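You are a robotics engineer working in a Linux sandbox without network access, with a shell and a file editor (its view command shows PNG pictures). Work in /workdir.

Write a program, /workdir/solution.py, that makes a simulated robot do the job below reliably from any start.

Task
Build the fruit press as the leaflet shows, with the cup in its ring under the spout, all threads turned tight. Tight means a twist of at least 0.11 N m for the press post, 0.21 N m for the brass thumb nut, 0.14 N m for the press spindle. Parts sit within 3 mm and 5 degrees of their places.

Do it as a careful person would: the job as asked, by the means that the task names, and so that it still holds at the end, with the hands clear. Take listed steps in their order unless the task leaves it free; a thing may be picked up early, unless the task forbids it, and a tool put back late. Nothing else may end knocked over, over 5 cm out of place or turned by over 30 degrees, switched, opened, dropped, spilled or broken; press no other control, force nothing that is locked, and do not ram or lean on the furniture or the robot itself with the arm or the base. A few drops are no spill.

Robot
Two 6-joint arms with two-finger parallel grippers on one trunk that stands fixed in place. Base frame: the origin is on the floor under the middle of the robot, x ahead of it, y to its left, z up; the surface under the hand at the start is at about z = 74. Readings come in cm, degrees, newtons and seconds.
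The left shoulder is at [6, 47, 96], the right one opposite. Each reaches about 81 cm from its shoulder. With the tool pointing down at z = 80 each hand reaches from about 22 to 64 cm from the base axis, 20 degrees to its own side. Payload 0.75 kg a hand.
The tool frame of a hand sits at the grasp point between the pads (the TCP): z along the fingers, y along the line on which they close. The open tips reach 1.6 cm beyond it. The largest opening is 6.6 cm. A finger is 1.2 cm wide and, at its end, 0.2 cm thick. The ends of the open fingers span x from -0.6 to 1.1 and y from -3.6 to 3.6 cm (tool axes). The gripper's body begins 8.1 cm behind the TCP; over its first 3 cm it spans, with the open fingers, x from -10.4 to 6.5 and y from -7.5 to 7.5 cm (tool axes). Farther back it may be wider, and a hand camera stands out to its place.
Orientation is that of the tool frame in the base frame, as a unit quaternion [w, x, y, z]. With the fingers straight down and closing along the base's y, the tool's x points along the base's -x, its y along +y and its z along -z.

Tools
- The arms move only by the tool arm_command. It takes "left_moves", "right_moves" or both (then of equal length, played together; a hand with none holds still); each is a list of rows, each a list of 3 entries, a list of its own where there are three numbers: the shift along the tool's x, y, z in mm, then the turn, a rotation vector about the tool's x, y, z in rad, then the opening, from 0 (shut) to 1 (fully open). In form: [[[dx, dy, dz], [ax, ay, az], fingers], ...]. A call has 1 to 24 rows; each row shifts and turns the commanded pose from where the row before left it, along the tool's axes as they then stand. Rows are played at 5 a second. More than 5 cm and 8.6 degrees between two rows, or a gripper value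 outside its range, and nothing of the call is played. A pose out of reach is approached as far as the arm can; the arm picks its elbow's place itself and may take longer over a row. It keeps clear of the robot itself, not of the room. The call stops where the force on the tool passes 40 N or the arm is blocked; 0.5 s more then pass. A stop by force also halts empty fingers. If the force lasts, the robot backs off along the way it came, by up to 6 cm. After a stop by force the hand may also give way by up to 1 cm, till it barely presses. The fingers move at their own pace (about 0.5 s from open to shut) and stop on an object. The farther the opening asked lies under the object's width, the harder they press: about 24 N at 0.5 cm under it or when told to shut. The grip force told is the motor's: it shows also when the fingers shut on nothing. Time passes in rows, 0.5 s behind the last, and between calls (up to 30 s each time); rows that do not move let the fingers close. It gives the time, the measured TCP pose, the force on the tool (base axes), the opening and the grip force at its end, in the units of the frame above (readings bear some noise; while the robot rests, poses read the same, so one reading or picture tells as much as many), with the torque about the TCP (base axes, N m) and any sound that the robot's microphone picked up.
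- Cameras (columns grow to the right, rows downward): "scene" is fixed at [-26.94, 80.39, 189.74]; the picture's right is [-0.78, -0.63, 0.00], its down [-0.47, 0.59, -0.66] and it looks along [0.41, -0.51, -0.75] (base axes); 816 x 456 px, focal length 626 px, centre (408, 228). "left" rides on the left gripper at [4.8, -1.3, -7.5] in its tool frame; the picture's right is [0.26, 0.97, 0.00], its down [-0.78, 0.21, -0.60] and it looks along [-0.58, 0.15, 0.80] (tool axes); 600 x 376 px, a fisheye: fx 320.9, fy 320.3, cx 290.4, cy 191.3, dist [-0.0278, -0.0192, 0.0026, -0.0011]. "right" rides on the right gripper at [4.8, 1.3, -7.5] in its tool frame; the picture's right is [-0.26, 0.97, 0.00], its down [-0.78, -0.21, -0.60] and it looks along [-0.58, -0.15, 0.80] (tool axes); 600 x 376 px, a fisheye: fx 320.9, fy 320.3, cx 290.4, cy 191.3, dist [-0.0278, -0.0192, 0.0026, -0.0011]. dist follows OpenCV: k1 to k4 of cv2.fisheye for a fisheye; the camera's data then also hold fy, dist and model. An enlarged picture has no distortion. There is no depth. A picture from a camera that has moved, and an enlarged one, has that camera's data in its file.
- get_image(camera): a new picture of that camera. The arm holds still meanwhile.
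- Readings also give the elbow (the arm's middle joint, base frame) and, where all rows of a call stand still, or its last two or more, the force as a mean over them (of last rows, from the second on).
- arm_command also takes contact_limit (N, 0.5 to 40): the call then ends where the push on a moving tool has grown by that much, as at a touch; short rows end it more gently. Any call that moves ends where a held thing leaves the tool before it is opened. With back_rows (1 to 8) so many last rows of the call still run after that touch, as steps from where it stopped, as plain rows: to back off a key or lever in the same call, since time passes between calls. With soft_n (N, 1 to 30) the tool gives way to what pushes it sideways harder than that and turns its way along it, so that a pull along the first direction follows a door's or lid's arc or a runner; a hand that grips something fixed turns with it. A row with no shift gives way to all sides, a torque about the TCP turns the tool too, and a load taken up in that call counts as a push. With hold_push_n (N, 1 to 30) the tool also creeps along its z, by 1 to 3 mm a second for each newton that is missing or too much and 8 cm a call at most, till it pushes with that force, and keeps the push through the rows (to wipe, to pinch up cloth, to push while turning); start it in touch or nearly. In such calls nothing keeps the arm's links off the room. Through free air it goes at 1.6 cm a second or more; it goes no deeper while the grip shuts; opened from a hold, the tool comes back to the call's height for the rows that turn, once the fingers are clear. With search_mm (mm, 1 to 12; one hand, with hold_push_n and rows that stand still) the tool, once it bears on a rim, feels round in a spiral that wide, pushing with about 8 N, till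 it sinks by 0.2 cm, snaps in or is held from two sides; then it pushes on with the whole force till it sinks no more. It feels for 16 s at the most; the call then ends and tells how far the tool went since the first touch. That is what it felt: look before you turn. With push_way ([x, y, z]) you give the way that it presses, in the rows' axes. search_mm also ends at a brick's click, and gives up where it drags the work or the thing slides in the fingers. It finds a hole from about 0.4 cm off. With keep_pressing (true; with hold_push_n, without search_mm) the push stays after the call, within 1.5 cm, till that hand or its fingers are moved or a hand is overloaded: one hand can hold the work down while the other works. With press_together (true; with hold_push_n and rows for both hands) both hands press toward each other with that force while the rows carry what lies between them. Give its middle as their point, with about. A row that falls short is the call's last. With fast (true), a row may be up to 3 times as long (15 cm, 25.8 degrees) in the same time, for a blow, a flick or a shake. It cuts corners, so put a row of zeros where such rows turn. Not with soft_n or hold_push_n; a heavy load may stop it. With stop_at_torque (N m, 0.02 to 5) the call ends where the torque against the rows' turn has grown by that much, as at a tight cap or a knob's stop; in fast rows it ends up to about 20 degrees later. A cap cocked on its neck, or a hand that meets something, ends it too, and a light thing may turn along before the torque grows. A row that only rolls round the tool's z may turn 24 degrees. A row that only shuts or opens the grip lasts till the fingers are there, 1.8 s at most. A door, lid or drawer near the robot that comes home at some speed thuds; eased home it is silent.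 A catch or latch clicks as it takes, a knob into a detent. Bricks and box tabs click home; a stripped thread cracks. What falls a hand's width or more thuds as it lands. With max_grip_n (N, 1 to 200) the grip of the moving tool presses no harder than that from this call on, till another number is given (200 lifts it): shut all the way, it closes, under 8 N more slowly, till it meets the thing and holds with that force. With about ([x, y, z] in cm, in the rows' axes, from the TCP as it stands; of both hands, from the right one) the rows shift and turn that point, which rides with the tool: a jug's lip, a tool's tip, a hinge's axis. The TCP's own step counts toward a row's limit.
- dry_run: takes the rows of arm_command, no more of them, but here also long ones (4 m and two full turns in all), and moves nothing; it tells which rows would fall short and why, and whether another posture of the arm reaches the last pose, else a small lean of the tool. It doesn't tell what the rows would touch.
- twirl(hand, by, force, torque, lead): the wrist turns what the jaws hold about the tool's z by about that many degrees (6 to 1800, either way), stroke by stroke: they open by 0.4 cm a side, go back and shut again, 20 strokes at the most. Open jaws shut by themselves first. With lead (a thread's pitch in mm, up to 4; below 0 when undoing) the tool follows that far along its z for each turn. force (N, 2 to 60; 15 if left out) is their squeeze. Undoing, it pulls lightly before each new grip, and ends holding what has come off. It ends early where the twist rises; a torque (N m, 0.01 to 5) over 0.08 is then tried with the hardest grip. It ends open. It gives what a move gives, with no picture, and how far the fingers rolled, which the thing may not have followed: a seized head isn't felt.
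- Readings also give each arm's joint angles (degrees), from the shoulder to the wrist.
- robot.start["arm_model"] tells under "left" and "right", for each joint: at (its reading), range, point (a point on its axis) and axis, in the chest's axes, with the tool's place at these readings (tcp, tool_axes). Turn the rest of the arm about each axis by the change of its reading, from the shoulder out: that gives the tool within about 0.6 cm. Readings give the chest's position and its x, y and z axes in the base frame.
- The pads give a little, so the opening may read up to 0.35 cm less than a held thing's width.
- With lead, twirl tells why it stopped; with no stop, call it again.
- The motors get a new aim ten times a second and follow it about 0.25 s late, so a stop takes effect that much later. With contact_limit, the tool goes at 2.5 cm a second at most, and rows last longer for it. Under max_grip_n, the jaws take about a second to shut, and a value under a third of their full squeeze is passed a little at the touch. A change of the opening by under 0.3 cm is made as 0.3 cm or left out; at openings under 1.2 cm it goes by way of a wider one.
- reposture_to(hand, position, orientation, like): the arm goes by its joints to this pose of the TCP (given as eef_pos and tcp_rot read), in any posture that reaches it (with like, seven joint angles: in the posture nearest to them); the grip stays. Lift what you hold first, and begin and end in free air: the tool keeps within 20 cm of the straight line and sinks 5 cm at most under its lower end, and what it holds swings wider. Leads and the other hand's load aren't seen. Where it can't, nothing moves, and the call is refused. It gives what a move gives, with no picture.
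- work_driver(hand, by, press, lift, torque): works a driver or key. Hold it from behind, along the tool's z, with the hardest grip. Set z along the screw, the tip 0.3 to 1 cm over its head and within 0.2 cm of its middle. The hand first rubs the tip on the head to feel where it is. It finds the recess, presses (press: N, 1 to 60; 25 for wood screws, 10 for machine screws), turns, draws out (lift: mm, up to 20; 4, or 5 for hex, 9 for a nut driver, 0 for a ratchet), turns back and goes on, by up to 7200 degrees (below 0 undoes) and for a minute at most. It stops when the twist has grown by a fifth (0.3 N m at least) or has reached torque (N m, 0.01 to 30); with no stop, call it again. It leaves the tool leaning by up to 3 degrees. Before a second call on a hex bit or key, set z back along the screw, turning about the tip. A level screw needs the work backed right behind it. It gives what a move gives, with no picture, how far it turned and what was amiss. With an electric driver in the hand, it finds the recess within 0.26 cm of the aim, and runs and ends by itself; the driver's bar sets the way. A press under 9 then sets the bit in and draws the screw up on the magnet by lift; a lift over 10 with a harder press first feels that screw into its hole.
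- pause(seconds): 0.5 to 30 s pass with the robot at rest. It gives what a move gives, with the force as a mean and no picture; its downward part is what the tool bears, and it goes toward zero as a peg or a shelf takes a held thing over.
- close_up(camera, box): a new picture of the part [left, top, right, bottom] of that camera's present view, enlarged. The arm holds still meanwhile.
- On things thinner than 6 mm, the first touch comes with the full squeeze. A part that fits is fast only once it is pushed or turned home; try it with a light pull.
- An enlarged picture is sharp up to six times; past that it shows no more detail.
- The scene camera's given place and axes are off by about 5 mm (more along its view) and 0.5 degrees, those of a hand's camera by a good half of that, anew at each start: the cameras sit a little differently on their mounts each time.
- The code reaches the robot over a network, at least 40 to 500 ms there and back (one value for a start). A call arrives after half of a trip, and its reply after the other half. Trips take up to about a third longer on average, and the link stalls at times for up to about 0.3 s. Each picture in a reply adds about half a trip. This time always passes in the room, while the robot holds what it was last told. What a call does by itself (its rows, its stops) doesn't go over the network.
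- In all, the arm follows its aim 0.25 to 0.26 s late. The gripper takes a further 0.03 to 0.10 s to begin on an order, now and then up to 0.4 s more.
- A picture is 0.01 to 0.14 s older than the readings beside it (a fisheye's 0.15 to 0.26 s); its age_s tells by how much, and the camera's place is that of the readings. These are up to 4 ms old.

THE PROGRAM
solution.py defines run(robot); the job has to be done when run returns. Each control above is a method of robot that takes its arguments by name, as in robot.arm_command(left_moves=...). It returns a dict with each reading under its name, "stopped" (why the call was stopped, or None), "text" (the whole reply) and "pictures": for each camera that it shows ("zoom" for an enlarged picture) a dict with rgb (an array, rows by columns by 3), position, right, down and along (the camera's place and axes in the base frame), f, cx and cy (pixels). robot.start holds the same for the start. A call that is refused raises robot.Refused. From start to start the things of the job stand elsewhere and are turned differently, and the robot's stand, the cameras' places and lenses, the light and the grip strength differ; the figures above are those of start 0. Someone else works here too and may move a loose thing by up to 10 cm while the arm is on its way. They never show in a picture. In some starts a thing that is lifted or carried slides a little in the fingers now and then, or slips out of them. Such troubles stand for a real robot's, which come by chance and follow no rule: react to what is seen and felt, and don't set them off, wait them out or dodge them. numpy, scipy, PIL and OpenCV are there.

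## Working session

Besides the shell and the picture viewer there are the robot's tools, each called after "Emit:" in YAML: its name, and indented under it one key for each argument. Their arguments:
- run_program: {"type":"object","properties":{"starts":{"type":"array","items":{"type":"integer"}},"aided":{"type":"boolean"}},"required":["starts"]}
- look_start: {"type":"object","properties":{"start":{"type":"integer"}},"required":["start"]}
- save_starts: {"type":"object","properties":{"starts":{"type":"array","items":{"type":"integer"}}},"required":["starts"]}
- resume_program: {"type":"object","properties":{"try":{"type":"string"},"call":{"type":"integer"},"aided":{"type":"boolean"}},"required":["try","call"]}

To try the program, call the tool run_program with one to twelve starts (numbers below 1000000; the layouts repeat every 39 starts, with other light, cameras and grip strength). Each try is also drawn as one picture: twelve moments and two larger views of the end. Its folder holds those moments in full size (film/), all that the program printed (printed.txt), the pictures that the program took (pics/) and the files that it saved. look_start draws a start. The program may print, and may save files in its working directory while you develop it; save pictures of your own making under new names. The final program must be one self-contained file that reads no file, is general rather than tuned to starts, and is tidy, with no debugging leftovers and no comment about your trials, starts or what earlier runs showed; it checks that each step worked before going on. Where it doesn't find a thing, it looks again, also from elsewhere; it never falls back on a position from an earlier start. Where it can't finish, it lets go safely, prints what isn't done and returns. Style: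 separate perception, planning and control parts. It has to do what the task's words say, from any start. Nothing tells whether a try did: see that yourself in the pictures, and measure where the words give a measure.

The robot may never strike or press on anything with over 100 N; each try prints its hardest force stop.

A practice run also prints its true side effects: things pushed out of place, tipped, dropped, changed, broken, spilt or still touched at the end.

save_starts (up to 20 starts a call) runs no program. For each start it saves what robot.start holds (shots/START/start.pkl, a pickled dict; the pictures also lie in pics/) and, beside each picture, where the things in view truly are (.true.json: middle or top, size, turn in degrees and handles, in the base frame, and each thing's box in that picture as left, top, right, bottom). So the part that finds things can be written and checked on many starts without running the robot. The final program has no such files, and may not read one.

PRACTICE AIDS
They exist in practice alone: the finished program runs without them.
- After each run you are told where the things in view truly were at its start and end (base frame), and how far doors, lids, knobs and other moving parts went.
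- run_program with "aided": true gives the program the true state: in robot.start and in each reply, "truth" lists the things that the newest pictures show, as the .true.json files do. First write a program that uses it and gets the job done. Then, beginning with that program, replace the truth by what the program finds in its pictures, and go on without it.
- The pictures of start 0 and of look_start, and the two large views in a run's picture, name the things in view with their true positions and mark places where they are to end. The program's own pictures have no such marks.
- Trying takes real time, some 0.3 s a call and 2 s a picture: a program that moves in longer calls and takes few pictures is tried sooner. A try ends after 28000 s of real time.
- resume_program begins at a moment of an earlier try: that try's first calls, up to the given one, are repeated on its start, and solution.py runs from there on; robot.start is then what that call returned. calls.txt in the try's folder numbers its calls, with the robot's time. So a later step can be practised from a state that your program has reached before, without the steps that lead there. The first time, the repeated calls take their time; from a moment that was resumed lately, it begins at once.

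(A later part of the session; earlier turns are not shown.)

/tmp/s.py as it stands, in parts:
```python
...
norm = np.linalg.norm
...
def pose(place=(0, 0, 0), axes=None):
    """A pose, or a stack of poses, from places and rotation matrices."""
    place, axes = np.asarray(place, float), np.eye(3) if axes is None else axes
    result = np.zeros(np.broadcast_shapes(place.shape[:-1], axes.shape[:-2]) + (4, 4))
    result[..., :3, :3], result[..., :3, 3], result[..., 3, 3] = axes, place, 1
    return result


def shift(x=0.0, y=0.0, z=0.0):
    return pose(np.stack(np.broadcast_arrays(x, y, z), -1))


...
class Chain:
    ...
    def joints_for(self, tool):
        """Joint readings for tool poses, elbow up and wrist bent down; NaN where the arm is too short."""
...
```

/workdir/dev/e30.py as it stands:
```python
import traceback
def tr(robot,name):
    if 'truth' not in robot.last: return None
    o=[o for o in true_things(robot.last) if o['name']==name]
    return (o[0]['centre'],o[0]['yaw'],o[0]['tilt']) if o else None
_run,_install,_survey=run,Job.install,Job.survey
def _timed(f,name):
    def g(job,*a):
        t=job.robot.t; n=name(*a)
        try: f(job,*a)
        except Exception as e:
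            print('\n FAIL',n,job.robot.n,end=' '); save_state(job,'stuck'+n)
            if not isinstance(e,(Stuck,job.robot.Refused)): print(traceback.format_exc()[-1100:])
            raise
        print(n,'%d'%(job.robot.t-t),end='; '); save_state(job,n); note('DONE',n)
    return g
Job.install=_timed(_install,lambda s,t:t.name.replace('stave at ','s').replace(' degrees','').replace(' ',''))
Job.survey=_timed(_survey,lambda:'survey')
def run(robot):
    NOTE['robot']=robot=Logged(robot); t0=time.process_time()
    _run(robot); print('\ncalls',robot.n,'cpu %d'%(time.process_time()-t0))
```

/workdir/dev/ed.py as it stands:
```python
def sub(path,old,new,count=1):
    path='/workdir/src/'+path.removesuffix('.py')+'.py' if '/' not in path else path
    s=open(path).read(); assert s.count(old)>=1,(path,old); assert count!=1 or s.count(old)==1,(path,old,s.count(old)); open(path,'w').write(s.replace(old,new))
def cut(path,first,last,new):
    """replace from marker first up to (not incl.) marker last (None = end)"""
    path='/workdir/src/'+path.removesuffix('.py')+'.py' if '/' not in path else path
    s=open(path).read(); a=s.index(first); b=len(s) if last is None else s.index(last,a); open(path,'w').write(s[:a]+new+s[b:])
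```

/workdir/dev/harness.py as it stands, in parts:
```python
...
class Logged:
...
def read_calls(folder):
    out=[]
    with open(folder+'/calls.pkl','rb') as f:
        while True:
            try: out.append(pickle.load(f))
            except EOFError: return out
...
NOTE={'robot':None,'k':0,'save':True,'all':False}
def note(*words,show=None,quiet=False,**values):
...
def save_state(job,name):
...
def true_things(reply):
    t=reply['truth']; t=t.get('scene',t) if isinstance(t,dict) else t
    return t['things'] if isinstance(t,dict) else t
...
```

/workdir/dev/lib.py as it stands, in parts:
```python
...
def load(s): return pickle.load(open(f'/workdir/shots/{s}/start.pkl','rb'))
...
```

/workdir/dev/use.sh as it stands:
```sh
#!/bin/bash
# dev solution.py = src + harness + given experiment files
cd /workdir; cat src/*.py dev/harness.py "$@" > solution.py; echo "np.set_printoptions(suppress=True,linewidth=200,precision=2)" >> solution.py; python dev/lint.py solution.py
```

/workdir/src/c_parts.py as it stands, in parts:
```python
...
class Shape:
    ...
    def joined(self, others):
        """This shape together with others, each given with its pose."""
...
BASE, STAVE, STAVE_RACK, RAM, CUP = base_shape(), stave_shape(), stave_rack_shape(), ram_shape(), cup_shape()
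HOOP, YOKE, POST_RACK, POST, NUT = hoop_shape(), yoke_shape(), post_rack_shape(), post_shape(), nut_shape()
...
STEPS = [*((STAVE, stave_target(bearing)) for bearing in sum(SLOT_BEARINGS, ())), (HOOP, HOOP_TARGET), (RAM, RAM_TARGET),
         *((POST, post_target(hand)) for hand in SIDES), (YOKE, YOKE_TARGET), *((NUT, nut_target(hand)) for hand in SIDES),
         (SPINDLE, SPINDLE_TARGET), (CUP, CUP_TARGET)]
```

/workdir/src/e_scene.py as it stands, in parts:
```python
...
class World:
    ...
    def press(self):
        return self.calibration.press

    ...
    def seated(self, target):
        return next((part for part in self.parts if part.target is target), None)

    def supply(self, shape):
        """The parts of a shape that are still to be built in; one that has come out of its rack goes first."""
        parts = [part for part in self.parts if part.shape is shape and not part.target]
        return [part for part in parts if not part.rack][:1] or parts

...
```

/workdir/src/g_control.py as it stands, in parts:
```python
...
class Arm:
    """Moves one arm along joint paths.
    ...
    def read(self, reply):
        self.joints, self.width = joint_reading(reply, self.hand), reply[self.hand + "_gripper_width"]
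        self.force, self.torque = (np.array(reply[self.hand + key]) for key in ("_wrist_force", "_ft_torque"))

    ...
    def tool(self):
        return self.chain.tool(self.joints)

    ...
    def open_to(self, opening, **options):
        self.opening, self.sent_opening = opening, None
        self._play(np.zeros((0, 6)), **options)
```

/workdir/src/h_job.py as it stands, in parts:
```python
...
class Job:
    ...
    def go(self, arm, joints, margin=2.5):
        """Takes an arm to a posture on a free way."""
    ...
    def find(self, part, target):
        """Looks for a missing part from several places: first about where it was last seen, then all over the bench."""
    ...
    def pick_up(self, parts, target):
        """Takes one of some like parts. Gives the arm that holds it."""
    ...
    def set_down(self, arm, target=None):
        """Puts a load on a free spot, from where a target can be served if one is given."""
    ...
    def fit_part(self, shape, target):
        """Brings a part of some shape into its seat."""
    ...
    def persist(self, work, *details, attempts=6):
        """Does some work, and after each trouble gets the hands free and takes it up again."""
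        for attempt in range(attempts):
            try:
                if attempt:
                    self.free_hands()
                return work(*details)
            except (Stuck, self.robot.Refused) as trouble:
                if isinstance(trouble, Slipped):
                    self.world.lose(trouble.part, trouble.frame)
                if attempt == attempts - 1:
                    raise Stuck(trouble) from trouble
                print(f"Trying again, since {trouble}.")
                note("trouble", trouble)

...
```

```bash
cd /workdir; export OMP_NUM_THREADS=1 OPENBLAS_NUM_THREADS=1; cat > dev/e31.py <<'E'
DROP_LAYOUTS=set(eval(open('/workdir/dev/drop_layouts.txt').read()))
def layout_of(start):
    LAY=pickle.load(open('/workdir/dev/layouts.pkl','rb')); things=true_things(start)
    def d(L): return sum(min(norm(np.subtract(o['centre'],p['centre'])) for p in L) for o in things)
    return min(LAY,key=lambda s:d(LAY[s]))
DROP={'armed':False,'rng':None,'n':0}
_follow=Arm.follow
def _dropping(arm,path,pace=1.0,free=True,**o):
    if DROP['armed'] and arm.load and free and pace==0.8 and len(path)>6:
        DROP['armed']=False; f=DROP['rng'].uniform(0.08,0.8)
        _follow(arm,path[:max(2,int(f*len(path)))],pace,free); p=arm.load_pose
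        note('DROP',arm.load.name,f=f,at=p[:3,3]); DROP['n']=arm.robot.n
        arm.open_to(min(6.6,arm.width+1.0)); arm.open_to(0)
        return _follow(arm,path[int(f*len(path)):],pace,free)
    return _follow(arm,path,pace,free,**o)
def drop_run(robot):
    Arm.follow=_dropping; DROP['rng']=np.random.default_rng(int(abs(robot.start['left_wrist_force'][0])*1000+abs(robot.start['right_wrist_force'][1])*70))
    job=Job(robot); W=job.world
    job.persist(job.wake,attempts=2); job.persist(job.survey,attempts=3)
    def fit(shape,target):
        for part in W.missing: job.find(part,target)
        if not W.seated(target): job.fit_part(shape,target)
    def trial(shape,target):
        for part in W.missing: job.find(part,target)
        arm=next((a for a in job.arms.values() if a.load),None) or job.pick_up(W.supply(shape),target)
        if DROP['armed']: job.go(arm,arm.chain.joints_for(shift(0,0,0)@pose((*(arm.tool[:2,3]*.5+W.press[:2,3]*.5+[-4,0]),100),arm.tool[:3,:3])))
        job.set_down(arm)
    plan=[(fit,*s) for s in STEPS[:5]]+[(fit,*STEPS[k]) for k in (11,12,13)]+[(trial,*STEPS[k]) for k in (10,14,15,17,18)]
    for work,shape,target in plan:
        if robot.t>2500: break
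        DROP['armed']=True; t=robot.t; n=target.name.replace('stave at ','s').replace(' degrees','').replace(' ','')
        try:
            job.persist(work,shape,target,attempts=5); print(n,'%d'%(robot.t-t),end='; '); note('DONE',n)
        except Exception as e:
            print('\n FAIL',n,robot.n,e); note('FAIL',n,e); save_state(job,'stuck'+n); DROP['armed']=False
            if not isinstance(e,Stuck): print(traceback.format_exc()[-700:])
            try: job.persist(job.stand_clear,attempts=2)
            except Exception as e:
                print('no clear',e)
                for a in job.arms.values():
                    if a.load: W.parts.remove(a.load); a.load=None; a.open_to(6)
            for part in list(W.parts):
                if part.last_seen is not None or (part.shape is shape and not part.rack and shape in (STAVE,POST)):
                    part.last_seen=None; part.shape=part.shape.joined([]); 
                    if part.pose is None: W.parts.remove(part)
    job.persist(job.stand_clear,attempts=2)
_full=run
def run(robot):
    if 'truth' in robot.start and layout_of(robot.start) in DROP_LAYOUTS:
        NOTE['robot']=robot=Logged(robot); drop_run(robot); print('\ncalls',robot.n)
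    else: _full(robot)
E
echo "[0,1,2,3,8,10,13,20,23,26,29,33]" > dev/drop_layouts.txt
python - <<'E'
exec(open('/workdir/dev/ed.py').read())
sub('h_job','''                print(f"Trying again, since {trouble}.")
''','''                print(f"Again: {trouble}.")
''')
E
dev/use.sh dev/e30.py dev/e31.py; python - <<'E'
exec(open('/workdir/dev/lib.py').read())
src=open('/workdir/dev/e31.py').read().split('DROP={')[0]; exec(src)
for s in (35,0,19):
    print(s,layout_of(read_calls(f'runs/037_start{s}')[0][2]))
E
```

```text
35 35
0 0
19 19
```

Emit:
run_program:
  starts: [77,73,55,61,58,56,53,44,69,63,50,67]
  aided: true

```text
start 77: the program ran to its end; ended at 3598 s after 2084 calls; force stops 0; side effects: none; picture: runs/038_start77/film.png
truly, at the start (base frame, cm): oak stave middle [54.9, 55.0, 79.7], turned -93.0 degrees; oak stave middle [54.7, 50.8, 79.7], turned -93.0 degrees; oak stave middle [54.5, 46.6, 79.7], turned -93.0 degrees; oak stave middle [54.3, 42.4, 79.7], turned -93.0 degrees; oak stave middle [54.1, 38.2, 79.7], turned -93.0 degrees; oak stave middle [60.5, 54.7, 79.7], turned -93.0 degrees; oak stave middle [60.3, 50.5, 79.7], turned -93.0 degrees; oak stave middle [60.1, 46.3, 79.7], turned -93.0 degrees; oak stave middle [59.9, 42.1, 79.7], turned -93.0 degrees; oak stave middle [59.6, 38.0, 79.7], turned -93.0 degrees; basket hoop middle [65.1, -12.9, 74.8], turned -24.0 degrees; pressing ram middle [42.8, 36.3, 79.6], turned 170.0 degrees; press yoke middle [39.2, -15.0, 75.0], turned 92.0 degrees; enamel juice cup middle [73.0, 20.5, 75.7], turned -40.0 degrees; press post middle [47.7, -4.2, 83.7], turned -91.0 degrees; brass thumb nut middle [47.7, -9.1, 77.5], turned -91.0 degrees
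truly, at the end (base frame, cm): oak stave middle [61.6, 16.8, 84.6], turned -162.0 degrees; oak stave middle [50.3, 13.2, 84.6], turned -162.0 degrees; oak stave middle [50.4, 16.8, 84.6], turned 162.0 degrees; oak stave middle [61.6, 13.2, 84.6], turned -18.0 degrees; oak stave middle [59.5, 19.7, 84.6], turned -126.0 degrees; oak stave middle [52.6, 10.2, 84.6], turned -126.0 degrees; oak stave middle [59.5, 10.2, 84.6], turned 126.0 degrees; oak stave middle [56.0, 20.9, 84.6], turned -90.0 degrees; oak stave middle [52.5, 19.8, 84.6], turned 126.0 degrees; oak stave middle [56.0, 9.1, 84.6], turned -90.0 degrees; basket hoop middle [55.9, 15.0, 88.9], turned 0.0 degrees; pressing ram middle [56.0, 15.1, 85.3], turned 0.0 degrees; press yoke middle [56.1, 15.0, 93.2], turned 90.0 degrees; enamel juice cup middle [73.0, 20.5, 75.7], turned -40.0 degrees; press post middle [56.0, 25.8, 87.9], turned -160.0 degrees; brass thumb nut middle [56.0, 25.8, 94.6], turned -46.0 degrees
survey 139; s54 60; s18 35; s-18 36; s-54 37; s-90 30; s-126 31; s-162 38; s162 30; s126 43; s90 40; hoop 63; ram 49; leftpost 279; rightpost 306; yoke 44; leftnut 286; rightnut 335; 
 FAIL spindle 863 Again: the spindle has to be found again: it no longer lies where it did.

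 FAIL spindle 889 Again: the way is out of the left arm's reach.

 FAIL spindle 1186 Again: the spindle does not get tight.

 FAIL spindle 1484 Again: the spindle does not get tight.

 FAIL spindle 1782 Again: the spindle does not get tight.

 FAIL spindle 2080 Not done, since the spindle does not get tight: spindle, cup.

calls 2084 cpu 146

start 73: the program ran to its end; ended at 3802 s after 2225 calls; force stops 0; side effects: none; picture: runs/038_start73/film.png
truly, at the start (base frame, cm): oak stave middle [39.5, 52.5, 79.7], turned -92.0 degrees; oak stave middle [39.4, 48.3, 79.7], turned -92.0 degrees; oak stave middle [39.3, 44.1, 79.7], turned -92.0 degrees; oak stave middle [39.2, 39.9, 79.7], turned -92.0 degrees; oak stave middle [39.1, 35.7, 79.7], turned -92.0 degrees; oak stave middle [45.1, 52.3, 79.7], turned -92.0 degrees; oak stave middle [45.0, 48.1, 79.7], turned -92.0 degrees; oak stave middle [44.9, 43.9, 79.7], turned -92.0 degrees; oak stave middle [44.8, 39.7, 79.7], turned -92.0 degrees; oak stave middle [44.7, 35.5, 79.7], turned -92.0 degrees; basket hoop middle [51.4, -10.1, 74.8], turned 174.0 degrees; pressing ram middle [27.9, 40.1, 79.6], turned -108.0 degrees; press yoke middle [24.8, -15.2, 75.0], turned -84.0 degrees; enamel juice cup middle [39.2, 63.3, 75.7], turned 60.0 degrees; press post middle [33.4, -6.0, 83.7], turned -91.0 degrees; brass thumb nut middle [33.4, -10.9, 77.5], turned -91.0 degrees
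truly, at the end (base frame, cm): oak stave middle [41.0, 20.9, 84.6], turned 90.0 degrees; oak stave middle [46.6, 16.8, 84.6], turned 18.0 degrees; oak stave middle [35.4, 16.9, 84.6], turned 162.0 degrees; oak stave middle [41.0, 9.1, 84.6], turned -90.0 degrees; oak stave middle [46.6, 13.2, 84.6], turned -18.0 degrees; oak stave middle [37.5, 19.8, 84.6], turned 126.0 degrees; oak stave middle [44.4, 19.8, 84.6], turned -126.0 degrees; oak stave middle [35.4, 13.2, 84.6], turned -162.0 degrees; oak stave middle [37.5, 10.3, 84.6], turned -126.0 degrees; oak stave middle [44.5, 10.3, 84.6], turned -54.0 degrees; basket hoop middle [40.9, 15.1, 88.9], turned 178.0 degrees; pressing ram middle [40.9, 15.1, 85.3], turned -109.0 degrees; press yoke middle [41.1, 15.0, 93.2], turned -90.0 degrees; enamel juice cup middle [39.2, 63.3, 75.7], turned 60.0 degrees; press post middle [41.0, 25.8, 87.9], turned -70.0 degrees; brass thumb nut middle [41.0, 25.8, 94.6], turned -60.0 degrees
survey 145; s54 64; s18 31; s-18 35; s-54 31; s-90 35; s-126 29; s-162 36; s162 30; s126 35; s90 45; hoop 34; ram 38; leftpost 274; rightpost 246; yoke 62; leftnut 273; rightnut 293; 
 FAIL spindle 778 Again: the spindle has to be found again: it no longer lies where it did.

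 FAIL spindle 1086 Again: the spindle does not get tight.

 FAIL spindle 1369 Again: the spindle does not get tight.

 FAIL spindle 1653 Again: the spindle does not get tight.

 FAIL spindle 1937 Again: the spindle does not get tight.

 FAIL spindle 2221 Not done, since the spindle does not get tight: spindle, cup.

calls 2225 cpu 158

start 55: the program ran to its end; ended at 2679 s after 1105 calls; force stops 0; side effects: none; picture: runs/038_start55/film.png
truly, at the start (base frame, cm): oak stave middle [54.3, 43.5, 79.7], turned -60.0 degrees; oak stave middle [56.5, 39.9, 79.7], turned -60.0 degrees; oak stave middle [58.6, 36.2, 79.7], turned -60.0 degrees; oak stave middle [60.7, 32.6, 79.7], turned -60.0 degrees; oak stave middle [62.8, 29.0, 79.7], turned -60.0 degrees; oak stave middle [59.2, 46.3, 79.7], turned -60.0 degrees; oak stave middle [61.3, 42.7, 79.7], turned -60.0 degrees; oak stave middle [63.4, 39.1, 79.7], turned -60.0 degrees; oak stave middle [65.5, 35.5, 79.7], turned -60.0 degrees; oak stave middle [67.7, 31.8, 79.7], turned -60.0 degrees; basket hoop middle [62.7, -25.3, 74.8], turned 173.0 degrees; pressing ram middle [39.4, 36.2, 79.6], turned -171.0 degrees; press yoke middle [34.0, -23.4, 75.0], turned -96.0 degrees; enamel juice cup middle [34.8, 56.4, 75.7], turned -67.0 degrees; press post middle [47.6, -13.5, 83.7], turned -87.0 degrees; brass thumb nut middle [47.9, -18.4, 77.5], turned -87.0 degrees
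truly, at the end (base frame, cm): oak stave middle [47.5, 5.2, 84.6], turned 54.0 degrees; oak stave middle [45.4, 8.2, 84.6], turned -162.0 degrees; oak stave middle [45.4, 11.8, 84.6], turned -18.0 degrees; oak stave middle [54.5, 5.2, 84.6], turned -54.0 degrees; oak stave middle [56.6, 11.8, 84.6], turned -162.0 degrees; oak stave middle [47.6, 14.8, 84.6], turned 126.0 degrees; oak stave middle [51.0, 15.9, 84.6], turned -90.0 degrees; basket hoop middle [50.9, 9.9, 88.9], turned -179.0 degrees; pressing ram middle [51.2, 9.9, 85.3], turned 40.0 degrees; press yoke middle [51.0, 10.0, 93.2], turned 90.0 degrees; enamel juice cup middle [38.8, 9.9, 76.9], turned -108.0 degrees; press post middle [51.0, 20.8, 87.9], turned -155.0 degrees; brass thumb nut middle [51.0, -0.8, 94.6], turned -53.0 degrees; press post middle [51.0, -0.8, 87.9], turned 20.0 degrees; brass thumb nut middle [51.0, 20.8, 94.6], turned -120.0 degrees; press spindle middle [51.0, 10.0, 95.5], turned 6.0 degrees
survey 166; s54 95; s18 43; s-18 55; s-54 35; s-90 38; s-126 50; s-162 57; s162 44; s126 49; s90 47; hoop 41; ram 55; leftpost 287; rightpost 281; yoke 84; leftnut 373; rightnut 483; spindle 306; cup 44; 
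calls 1105 cpu 98

start 61: the program ran to its end; ended at 5197 s after 2972 calls; force stops 0; side effects: none; picture: runs/038_start61/film.png
truly, at the start (base frame, cm): oak stave middle [63.8, 33.8, 79.7], turned -113.0 degrees; oak stave middle [62.2, 29.9, 79.7], turned -113.0 degrees; oak stave middle [60.6, 26.1, 79.7], turned -113.0 degrees; oak stave middle [59.0, 22.2, 79.7], turned -113.0 degrees; oak stave middle [57.4, 18.3, 79.7], turned -113.0 degrees; oak stave middle [69.0, 31.7, 79.7], turned -113.0 degrees; oak stave middle [67.4, 27.8, 79.7], turned -113.0 degrees; oak stave middle [65.8, 23.9, 79.7], turned -113.0 degrees; oak stave middle [64.2, 20.0, 79.7], turned -113.0 degrees; oak stave middle [62.6, 16.2, 79.7], turned -113.0 degrees; basket hoop middle [66.7, -32.7, 74.8], turned 22.0 degrees; pressing ram middle [44.4, 17.0, 79.6], turned -34.0 degrees; press yoke middle [42.6, -38.2, 75.0], turned -90.0 degrees; enamel juice cup middle [47.8, 33.7, 75.7], turned 170.0 degrees; press post middle [49.3, -28.4, 83.7], turned -86.0 degrees; brass thumb nut middle [49.7, -33.3, 77.5], turned -86.0 degrees
truly, at the end (base frame, cm): oak stave middle [52.6, -9.8, 84.6], turned -126.0 degrees; oak stave middle [61.6, -6.8, 84.6], turned -18.0 degrees; oak stave middle [56.0, -10.9, 84.6], turned -90.0 degrees; oak stave middle [61.6, -3.2, 84.6], turned -162.0 degrees; oak stave middle [59.5, -9.8, 84.6], turned -54.0 degrees; oak stave middle [59.5, -0.3, 84.6], turned -126.0 degrees; oak stave middle [52.6, -0.2, 84.6], turned -54.0 degrees; oak stave middle [56.0, 0.9, 84.6], turned -90.0 degrees; oak stave middle [50.4, -3.1, 84.6], turned -18.0 degrees; oak stave middle [50.4, -6.8, 84.6], turned -162.0 degrees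; basket hoop middle [56.1, -5.1, 88.9], turned 1.0 degrees; pressing ram middle [56.1, -5.1, 85.3], turned -74.0 degrees; press yoke middle [56.0, -4.9, 93.2], turned -90.0 degrees; enamel juice cup middle [47.8, 33.7, 75.7], turned 170.0 degrees; press post middle [56.0, -15.8, 87.9], turned -20.0 degrees; brass thumb nut middle [56.0, 5.8, 94.6], turned 8.0 degrees
survey 152; s54 65; s18 69; s-18 74; s-54 76; s-90 71; s-126 51; s-162 39; s162 68; s126 68; s90 30; hoop 36; ram 49; leftpost 305; rightpost 255; yoke 39; leftnut 426; rightnut 303; 
 FAIL spindle 1264 Again: the spindle does not get tight.

 FAIL spindle 1607 Again: the spindle does not get tight.

 FAIL spindle 1947 Again: the spindle does not get tight.

 FAIL spindle 2288 Again: the spindle does not get tight.

 FAIL spindle 2628 Again: the spindle does not get tight.

 FAIL spindle 2968 Not done, since the spindle does not get tight: spindle, cup.

calls 2972 cpu 178

start 58: the program ran to its end; ended at 2169 s after 1111 calls; force stops 0; side effects: none; picture: runs/038_start58/film.png
truly, at the start (base frame, cm): oak stave middle [57.6, 30.8, 79.7], turned -89.0 degrees; oak stave middle [57.7, 26.6, 79.7], turned -89.0 degrees; oak stave middle [57.8, 22.4, 79.7], turned -89.0 degrees; oak stave middle [57.9, 18.2, 79.7], turned -89.0 degrees; oak stave middle [58.0, 14.0, 79.7], turned -89.0 degrees; oak stave middle [63.2, 30.9, 79.7], turned -89.0 degrees; oak stave middle [63.3, 26.7, 79.7], turned -89.0 degrees; oak stave middle [63.4, 22.5, 79.7], turned -89.0 degrees; oak stave middle [63.5, 18.3, 79.7], turned -89.0 degrees; oak stave middle [63.6, 14.1, 79.7], turned -89.0 degrees; basket hoop middle [60.6, -27.3, 74.8], turned 92.0 degrees; pressing ram middle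 [36.5, 21.4, 79.6], turned -88.0 degrees; press yoke middle [34.5, -48.9, 75.0], turned 77.0 degrees; enamel juice cup middle [39.4, 39.0, 75.7], turned -65.0 degrees; press post middle [44.2, -24.5, 83.7], turned -89.0 degrees; brass thumb nut middle [44.2, -29.4, 77.5], turned -89.0 degrees
truly, at the end (base frame, cm): 
survey 121; s54 71; s18 31; s-18 77; s-54 74; s-90 67; s-126 33; s-162 39; s162 41; s126 35; s90 30;  STOP 363 held thing left tool; ; 
 FAIL hoop 363 Again: the hoop has left the fingers.
hoop 34;  STOP 398 held thing left tool; ; 
 FAIL ram 398 Again: the ram has left the fingers.
ram 58; leftpost 242; rightpost 256; yoke 37; leftnut 279; rightnut 278; spindle 222; 
 FAIL cup 1077 Again: the cup has to be found again: it is no longer where it was.
cup 44; 
calls 1111 cpu 107

start 56: the program ran to its end; ended at 1348 s after 649 calls; force stops 0; side effects: fp yoke is still touched; picture: runs/038_start56/film.png
truly, at the start (base frame, cm): oak stave middle [55.9, 46.2, 79.7], turned -63.0 degrees; oak stave middle [57.7, 42.4, 79.7], turned -63.0 degrees; oak stave middle [59.6, 38.7, 79.7], turned -63.0 degrees; oak stave middle [61.5, 34.9, 79.7], turned -63.0 degrees; oak stave middle [63.4, 31.2, 79.7], turned -63.0 degrees; oak stave middle [60.9, 48.7, 79.7], turned -63.0 degrees; oak stave middle [62.7, 45.0, 79.7], turned -63.0 degrees; oak stave middle [64.6, 41.2, 79.7], turned -63.0 degrees; oak stave middle [66.5, 37.5, 79.7], turned -63.0 degrees; oak stave middle [68.4, 33.7, 79.7], turned -63.0 degrees; basket hoop middle [63.9, -17.0, 74.8], turned -173.0 degrees; pressing ram middle [44.9, 37.2, 79.6], turned -170.0 degrees; press yoke middle [38.0, -9.2, 75.0], turned 91.0 degrees; enamel juice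 cup middle [47.3, 49.2, 75.7], turned -24.0 degrees; press post middle [48.5, -9.5, 83.7], turned -90.0 degrees; brass thumb nut middle [48.5, -14.4, 77.5], turned -90.0 degrees
truly, at the end (base frame, cm): oak stave middle [52.6, 14.8, 84.6], turned 126.0 degrees; oak stave middle [61.6, 11.8, 84.6], turned -162.0 degrees; oak stave middle [56.0, 15.9, 84.6], turned -90.0 degrees; oak stave middle [59.5, 14.8, 84.6], turned -126.0 degrees; oak stave middle [59.5, 5.2, 84.6], turned -54.0 degrees; oak stave middle [50.4, 11.8, 84.6], turned 162.0 degrees; oak stave middle [50.4, 8.1, 84.6], turned -162.0 degrees; oak stave middle [52.6, 5.2, 84.6], turned -126.0 degrees; oak stave middle [56.0, 4.1, 84.6], turned -90.0 degrees; oak stave middle [61.6, 8.1, 84.6], turned -18.0 degrees; basket hoop middle [55.9, 9.9, 88.9], turned 0.0 degrees; pressing ram middle [56.2, 9.9, 85.3], turned 21.0 degrees; press yoke middle [54.2, 1.3, 94.5], turned 87.0 degrees; enamel juice cup middle [47.3, 49.2, 75.7], turned -24.0 degrees; press post middle [56.0, 20.8, 87.9], turned -168.0 degrees; brass thumb nut middle [48.4, -14.5, 77.5], turned -91.0 degrees
survey 154; s54 62; s18 30; s-18 28; s-54 30; s-90 45; s-126 39; s-162 44; s162 54; s126 40; s90 33; hoop 67; ram 61; leftpost 290; rightpost 307; 
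 FAIL yoke 649 Again: there is no place to set the yoke down.

 FAIL yoke 649 Again: there is no place to set the yoke down.

 FAIL yoke 649 Again: there is no place to set the yoke down.

 FAIL yoke 649 Again: there is no place to set the yoke down.

 FAIL yoke 649 Again: there is no place to set the yoke down.

 FAIL yoke 649 Not done, since there is no place to set the yoke down: yoke, left nut, right nut, spindle, cup.
Again: there is no place to set the yoke down.
Again: there is no place to set the yoke down.
The hands are not clear of the work, since there is no place to set the yoke down.

calls 649 cpu 78

start 53: the program ran to its end; ended at 2849 s after 1208 calls; force stops 1, the hardest at 40 N; side effects: none; picture: runs/038_start53/film.png
truly, at the start (base frame, cm): oak stave middle [60.4, 40.8, 79.7], turned -92.0 degrees; oak stave middle [60.2, 36.6, 79.7], turned -92.0 degrees; oak stave middle [60.0, 32.4, 79.7], turned -92.0 degrees; oak stave middle [59.9, 28.2, 79.7], turned -92.0 degrees; oak stave middle [59.7, 24.0, 79.7], turned -92.0 degrees; oak stave middle [66.0, 40.6, 79.7], turned -92.0 degrees; oak stave middle [65.8, 36.4, 79.7], turned -92.0 degrees; oak stave middle [65.6, 32.2, 79.7], turned -92.0 degrees; oak stave middle [65.5, 28.0, 79.7], turned -92.0 degrees; oak stave middle [65.3, 23.8, 79.7], turned -92.0 degrees; basket hoop middle [67.2, -31.6, 74.8], turned 1.0 degrees; pressing ram middle [54.8, 54.3, 79.6], turned 178.0 degrees; press yoke middle [40.4, -24.6, 75.0], turned 87.0 degrees; enamel juice cup middle [46.6, 43.8, 75.7], turned -125.0 degrees; press post middle [51.7, -13.9, 83.7], turned -92.0 degrees; brass thumb nut middle [51.5, -18.8, 77.5], turned -92.0 degrees
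truly, at the end (base frame, cm): oak stave middle [61.6, 3.2, 84.6], turned -18.0 degrees; oak stave middle [50.4, 3.1, 84.6], turned -162.0 degrees; oak stave middle [59.5, 9.8, 84.6], turned -126.0 degrees; oak stave middle [59.5, 0.2, 84.6], turned -54.0 degrees; oak stave middle [56.0, -0.9, 84.6], turned -90.0 degrees; oak stave middle [56.0, 10.9, 84.6], turned -90.0 degrees; oak stave middle [50.4, 6.8, 84.6], turned 162.0 degrees; oak stave middle [52.5, 9.8, 84.6], turned -54.0 degrees; oak stave middle [52.5, 0.2, 84.6], turned -126.0 degrees; oak stave middle [61.6, 6.8, 84.6], turned -162.0 degrees; basket hoop middle [55.9, 5.0, 88.9], turned 0.0 degrees; pressing ram middle [56.1, 5.0, 85.3], turned -175.0 degrees; press yoke middle [55.9, 5.0, 93.2], turned -90.0 degrees; enamel juice cup middle [43.7, 4.9, 76.9], turned 154.0 degrees; press post middle [56.0, 15.8, 87.9], turned -90.0 degrees; brass thumb nut middle [56.0, 15.8, 94.6], turned 95.0 degrees
survey 166; s54 74; s18 40; s-18 38; s-54 80; s-90 52; s-126 48; s-162 35; s162 39; s126 43; s90 29; hoop 40; ram 127; 
 FAIL leftpost 401 Again: the post 1 binds in its seat.
leftpost 257; rightpost 311; yoke 85; leftnut 400; rightnut 390;  STOP 1157 F 40 N (readings are f; spindle 465; cup 41; 
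calls 1208 cpu 109

start 44: the program ran to its end; ended at 2458 s after 1214 calls; force stops 0; side effects: none; picture: runs/038_start44/film.png
truly, at the start (base frame, cm): oak stave middle [55.1, 40.2, 79.7], turned -113.0 degrees; oak stave middle [53.4, 36.4, 79.7], turned -113.0 degrees; oak stave middle [51.8, 32.5, 79.7], turned -113.0 degrees; oak stave middle [50.1, 28.6, 79.7], turned -113.0 degrees; oak stave middle [48.4, 24.8, 79.7], turned -113.0 degrees; oak stave middle [60.2, 38.0, 79.7], turned -113.0 degrees; oak stave middle [58.6, 34.2, 79.7], turned -113.0 degrees; oak stave middle [56.9, 30.3, 79.7], turned -113.0 degrees; oak stave middle [55.3, 26.4, 79.7], turned -113.0 degrees; oak stave middle [53.6, 22.6, 79.7], turned -113.0 degrees; basket hoop middle [60.4, -24.2, 74.8], turned 15.0 degrees; pressing ram middle [37.5, 20.5, 79.6], turned 14.0 degrees; press yoke middle [35.3, -28.5, 75.0], turned -91.0 degrees; enamel juice cup middle [40.6, 37.7, 75.7], turned -3.0 degrees; press post middle [44.6, -20.5, 83.7], turned -96.0 degrees; brass thumb nut middle [44.1, -25.4, 77.5], turned -96.0 degrees
truly, at the end (base frame, cm): oak stave middle [51.0, -5.9, 84.6], turned -90.0 degrees; oak stave middle [47.6, 4.8, 84.6], turned 126.0 degrees; oak stave middle [54.5, -4.8, 84.6], turned -54.0 degrees; oak stave middle [45.4, -1.9, 84.6], turned -162.0 degrees; oak stave middle [56.6, -1.8, 84.6], turned -18.0 degrees; oak stave middle [56.6, 1.8, 84.6], turned -162.0 degrees; oak stave middle [54.4, 4.8, 84.6], turned -126.0 degrees; oak stave middle [51.0, 5.9, 84.6], turned -90.0 degrees; oak stave middle [45.4, 1.8, 84.6], turned 162.0 degrees; oak stave middle [47.5, -4.8, 84.6], turned -126.0 degrees; basket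 hoop middle [51.0, 0.0, 88.9], turned -1.0 degrees; pressing ram middle [51.1, -0.1, 85.3], turned 74.0 degrees; press yoke middle [51.1, 0.1, 93.2], turned -90.0 degrees; enamel juice cup middle [38.8, 0.0, 76.9], turned -85.0 degrees; press post middle [51.0, 10.8, 87.9], turned -60.0 degrees; brass thumb nut middle [51.0, -10.8, 94.6], turned -64.0 degrees
survey 146; s54 66; s18 25; s-18 69; s-54 70; s-90 48; s-126 39; s-162 29; s162 37; s126 33; s90 29; hoop 33; ram 40; leftpost 293; rightpost 275; yoke 43; leftnut 379; rightnut 410; spindle 315; cup 42; 
calls 1214 cpu 101

start 69: the program ran to its end; ended at 1923 s after 855 calls; force stops 0; side effects: none; picture: runs/038_start69/film.png
truly, at the start (base frame, cm): oak stave middle [49.2, 50.6, 79.7], turned -85.0 degrees; oak stave middle [49.6, 46.4, 79.7], turned -85.0 degrees; oak stave middle [49.9, 42.3, 79.7], turned -85.0 degrees; oak stave middle [50.3, 38.1, 79.7], turned -85.0 degrees; oak stave middle [50.6, 33.9, 79.7], turned -85.0 degrees; oak stave middle [54.8, 51.1, 79.7], turned -85.0 degrees; oak stave middle [55.2, 46.9, 79.7], turned -85.0 degrees; oak stave middle [55.5, 42.7, 79.7], turned -85.0 degrees; oak stave middle [55.9, 38.5, 79.7], turned -85.0 degrees; oak stave middle [56.2, 34.3, 79.7], turned -85.0 degrees; basket hoop middle [60.5, -11.2, 74.8], turned -11.0 degrees; pressing ram middle [37.7, 52.3, 79.6], turned 31.0 degrees; press yoke middle [37.4, -23.0, 75.0], turned 101.0 degrees; enamel juice cup middle [67.0, 54.4, 75.7], turned -10.0 degrees; press post middle [46.6, -9.7, 83.7], turned -89.0 degrees; brass thumb nut middle [46.7, -14.6, 77.5], turned -89.0 degrees
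truly, at the end (base frame, cm): oak stave middle [47.6, 10.2, 84.6], turned -126.0 degrees; oak stave middle [54.5, 19.8, 84.6], turned -126.0 degrees; oak stave middle [51.0, 9.1, 84.6], turned 90.0 degrees; oak stave middle [54.5, 10.2, 84.6], turned -54.0 degrees; oak stave middle [56.6, 16.8, 84.6], turned -162.0 degrees; oak stave middle [51.1, 20.8, 84.6], turned 90.0 degrees; oak stave middle [47.5, 19.7, 84.6], turned 126.0 degrees; oak stave middle [45.4, 13.2, 84.6], turned -162.0 degrees; oak stave middle [45.4, 16.8, 84.6], turned 162.0 degrees; oak stave middle [56.6, 13.2, 84.6], turned -18.0 degrees; basket hoop middle [51.0, 15.0, 88.9], turned 0.0 degrees; pressing ram middle [51.1, 15.0, 85.3], turned -78.0 degrees; press yoke middle [51.0, 15.0, 93.2], turned -90.0 degrees; enamel juice cup middle [67.0, 54.4, 75.7], turned -10.0 degrees; press post middle [51.0, 25.8, 87.9], turned -140.0 degrees; brass thumb nut middle [51.0, 25.8, 94.6], turned -169.0 degrees
survey 150; s54 61; s18 35; s-18 32; s-54 40; s-90 39; s-126 36; s-162 33; s162 29; s126 31; s90 39; hoop 55; ram 46; leftpost 243; rightpost 285; yoke 89; leftnut 280; rightnut 282; 
 FAIL spindle 824 Again: no hand can grip the spindle.

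 FAIL spindle 829 Again: no hand can grip the spindle.

 FAIL spindle 834 Again: no hand can grip the spindle.

 FAIL spindle 839 Again: no hand can grip the spindle.

 FAIL spindle 844 Again: no hand can grip the spindle.

 FAIL spindle 850 Not done, since no hand can grip the spindle: spindle, cup.

calls 855 cpu 96

start 63: the program ran to its end; ended at 5286 s after 3063 calls; force stops 0; side effects: none; picture: runs/038_start63/film.png
truly, at the start (base frame, cm): oak stave middle [54.7, 49.5, 79.7], turned -84.0 degrees; oak stave middle [55.1, 45.3, 79.7], turned -84.0 degrees; oak stave middle [55.5, 41.2, 79.7], turned -84.0 degrees; oak stave middle [55.9, 37.0, 79.7], turned -84.0 degrees; oak stave middle [56.3, 32.8, 79.7], turned -84.0 degrees; oak stave middle [60.2, 50.1, 79.7], turned -84.0 degrees; oak stave middle [60.6, 45.9, 79.7], turned -84.0 degrees; oak stave middle [61.1, 41.7, 79.7], turned -84.0 degrees; oak stave middle [61.5, 37.5, 79.7], turned -84.0 degrees; oak stave middle [61.9, 33.4, 79.7], turned -84.0 degrees; basket hoop middle [61.7, -16.0, 74.8], turned 0.0 degrees; pressing ram middle [44.4, 34.6, 79.6], turned -97.0 degrees; press yoke middle [37.7, -23.3, 75.0], turned -90.0 degrees; enamel juice cup middle [77.0, 33.4, 75.7], turned -178.0 degrees; press post middle [47.6, -10.2, 83.7], turned -88.0 degrees; brass thumb nut middle [47.7, -15.1, 77.5], turned -88.0 degrees
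truly, at the end (base frame, cm): oak stave middle [59.4, 5.2, 84.6], turned 126.0 degrees; oak stave middle [50.4, 11.8, 84.6], turned -18.0 degrees; oak stave middle [59.4, 14.7, 84.6], turned -126.0 degrees; oak stave middle [50.4, 8.2, 84.6], turned 18.0 degrees; oak stave middle [61.6, 8.2, 84.6], turned -18.0 degrees; oak stave middle [52.5, 5.2, 84.6], turned -126.0 degrees; oak stave middle [52.5, 14.8, 84.6], turned -54.0 degrees; oak stave middle [56.0, 15.9, 84.6], turned -90.0 degrees; oak stave middle [56.0, 4.1, 84.6], turned -90.0 degrees; oak stave middle [61.6, 11.8, 84.6], turned -162.0 degrees; basket hoop middle [55.9, 9.8, 88.9], turned -180.0 degrees; pressing ram middle [55.9, 9.9, 85.3], turned -17.0 degrees; press yoke middle [56.0, 10.0, 93.2], turned 90.0 degrees; enamel juice cup middle [77.0, 33.4, 75.7], turned -178.0 degrees; press post middle [56.0, 20.8, 87.9], turned -135.0 degrees; brass thumb nut middle [56.0, 20.8, 94.6], turned -122.0 degrees
survey 150; s54 62; s18 41; s-18 36; s-54 39; s-90 34; s-126 34; s-162 33; s162 69; s126 38; s90 33; hoop 66; ram 38; leftpost 288; 
 FAIL rightpost 561 Again: the right post does not go in.
rightpost 313; yoke 93; leftnut 342; rightnut 677; 
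 FAIL spindle 1540 Again: the spindle does not get tight.

 FAIL spindle 1849 Again: the spindle does not get tight.

 FAIL spindle 2159 Again: the spindle does not get tight.

 FAIL spindle 2463 Again: the spindle does not get tight.

 FAIL spindle 2761 Again: the spindle does not get tight.

 FAIL spindle 3059 Not done, since the spindle does not get tight: spindle, cup.

calls 3063 cpu 180

start 50: the program ran to its end; ended at 1923 s after 803 calls; force stops 0; side effects: none; picture: runs/038_start50/film.png
truly, at the start (base frame, cm): oak stave middle [55.2, 42.2, 79.7], turned -88.0 degrees; oak stave middle [55.3, 38.0, 79.7], turned -88.0 degrees; oak stave middle [55.4, 33.8, 79.7], turned -88.0 degrees; oak stave middle [55.6, 29.6, 79.7], turned -88.0 degrees; oak stave middle [55.7, 25.4, 79.7], turned -88.0 degrees; oak stave middle [60.7, 42.4, 79.7], turned -88.0 degrees; oak stave middle [60.9, 38.2, 79.7], turned -88.0 degrees; oak stave middle [61.0, 34.0, 79.7], turned -88.0 degrees; oak stave middle [61.1, 29.8, 79.7], turned -88.0 degrees; oak stave middle [61.3, 25.6, 79.7], turned -88.0 degrees; basket hoop middle [68.6, -26.4, 74.8], turned 105.0 degrees; pressing ram middle [43.6, 39.4, 79.6], turned -154.0 degrees; press yoke middle [38.9, -31.8, 75.0], turned -96.0 degrees; enamel juice cup middle [71.3, 30.0, 75.7], turned 21.0 degrees; press post middle [49.7, -13.9, 83.7], turned -96.0 degrees; brass thumb nut middle [49.2, -18.8, 77.5], turned -96.0 degrees
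truly, at the end (base frame, cm): oak stave middle [61.6, 3.2, 84.6], turned 162.0 degrees; oak stave middle [56.0, 10.9, 84.6], turned -90.0 degrees; oak stave middle [56.0, -0.9, 84.6], turned -90.0 degrees; oak stave middle [59.5, 9.7, 84.6], turned -126.0 degrees; oak stave middle [61.6, 6.8, 84.6], turned -163.0 degrees; oak stave middle [52.5, 9.8, 84.6], turned -54.0 degrees; oak stave middle [50.4, 6.8, 84.6], turned 162.0 degrees; oak stave middle [50.4, 3.1, 84.6], turned -162.0 degrees; oak stave middle [52.5, 0.2, 84.6], turned -126.0 degrees; oak stave middle [59.5, 0.2, 84.6], turned 126.0 degrees; basket hoop middle [55.9, 5.0, 88.9], turned 179.0 degrees; pressing ram middle [56.1, 5.1, 85.3], turned 87.0 degrees; press yoke middle [56.0, 4.9, 93.2], turned -90.0 degrees; enamel juice cup middle [71.3, 30.0, 75.7], turned 21.0 degrees; press post middle [56.0, 15.8, 87.9], turned -29.0 degrees; brass thumb nut middle [48.8, -24.4, 77.5], turned -98.0 degrees
survey 156; s54 66; s18 36; s-18 48; s-54 82; s-90 64; s-126 39; s-162 60; s162 58; s126 44; s90 31; hoop 45; ram 52; 
 FAIL leftpost 362 Again: the post 1 binds in its seat.
 STOP 375 arm was blocked; comma; 
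 FAIL leftpost 375 Again: the left arm was stopped on its way.
leftpost 305; rightpost 328; yoke 109; 
 FAIL leftnut 663 Again: the nut 1 has to be found again: it is no longer where it was.

 FAIL leftnut 692 Again: the nut 1 is not found.

 FAIL leftnut 718 Again: the nut 1 is not found.

 FAIL leftnut 747 Again: the nut 1 is not found.

 FAIL leftnut 773 Again: the nut 1 is not found.

 FAIL leftnut 799 Not done, since the nut 1 is not found: left nut, right nut, spindle, cup.

calls 803 cpu 91

start 67: the program ran to its end; ended at 2482 s after 1124 calls; force stops 0; side effects: none; picture: runs/038_start67/film.png
truly, at the start (base frame, cm): oak stave middle [53.1, 39.8, 79.7], turned -102.0 degrees; oak stave middle [52.2, 35.7, 79.7], turned -102.0 degrees; oak stave middle [51.4, 31.6, 79.7], turned -102.0 degrees; oak stave middle [50.5, 27.5, 79.7], turned -102.0 degrees; oak stave middle [49.7, 23.4, 79.7], turned -102.0 degrees; oak stave middle [58.6, 38.7, 79.7], turned -102.0 degrees; oak stave middle [57.7, 34.5, 79.7], turned -102.0 degrees; oak stave middle [56.9, 30.4, 79.7], turned -102.0 degrees; oak stave middle [56.0, 26.3, 79.7], turned -102.0 degrees; oak stave middle [55.1, 22.2, 79.7], turned -102.0 degrees; basket hoop middle [60.6, -37.9, 74.8], turned -87.0 degrees; pressing ram middle [36.9, 23.0, 79.6], turned -90.0 degrees; press yoke middle [35.6, -31.9, 75.0], turned -86.0 degrees; enamel juice cup middle [40.7, 38.5, 75.7], turned -15.0 degrees; press post middle [43.4, -17.6, 83.7], turned -83.0 degrees; brass thumb nut middle [44.1, -22.4, 77.5], turned -83.0 degrees
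truly, at the end (base frame, cm): oak stave middle [51.0, 5.9, 84.6], turned -90.0 degrees; oak stave middle [51.0, -5.9, 84.6], turned -90.0 degrees; oak stave middle [45.4, -1.9, 84.6], turned -162.0 degrees; oak stave middle [56.7, -1.8, 84.6], turned -18.0 degrees; oak stave middle [54.5, -4.8, 84.6], turned -54.0 degrees; oak stave middle [47.5, 4.7, 84.6], turned -54.0 degrees; oak stave middle [45.4, 1.8, 84.6], turned 162.0 degrees; oak stave middle [54.5, 4.8, 84.6], turned -126.0 degrees; oak stave middle [47.6, -4.8, 84.6], turned -126.0 degrees; oak stave middle [56.6, 1.8, 84.6], turned -162.0 degrees; basket hoop middle [51.0, -0.1, 88.9], turned 1.0 degrees; pressing ram middle [50.9, -0.2, 85.3], turned 19.0 degrees; press yoke middle [51.1, 0.1, 93.2], turned -90.0 degrees; enamel juice cup middle [38.8, 0.0, 76.9], turned 85.0 degrees; press post middle [51.0, 10.8, 87.9], turned 164.0 degrees; brass thumb nut middle [51.0, 10.8, 94.6], turned 32.0 degrees
survey 156; s54 69; s18 56; s-18 75; s-54 89; s-90 93; s-126 50; s-162 32; s162 42; s126 29; s90 32; hoop 46; ram 50; leftpost 308; rightpost 277; yoke 56; leftnut 371; rightnut 258; spindle 301; cup 57; 
calls 1124 cpu 104
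```

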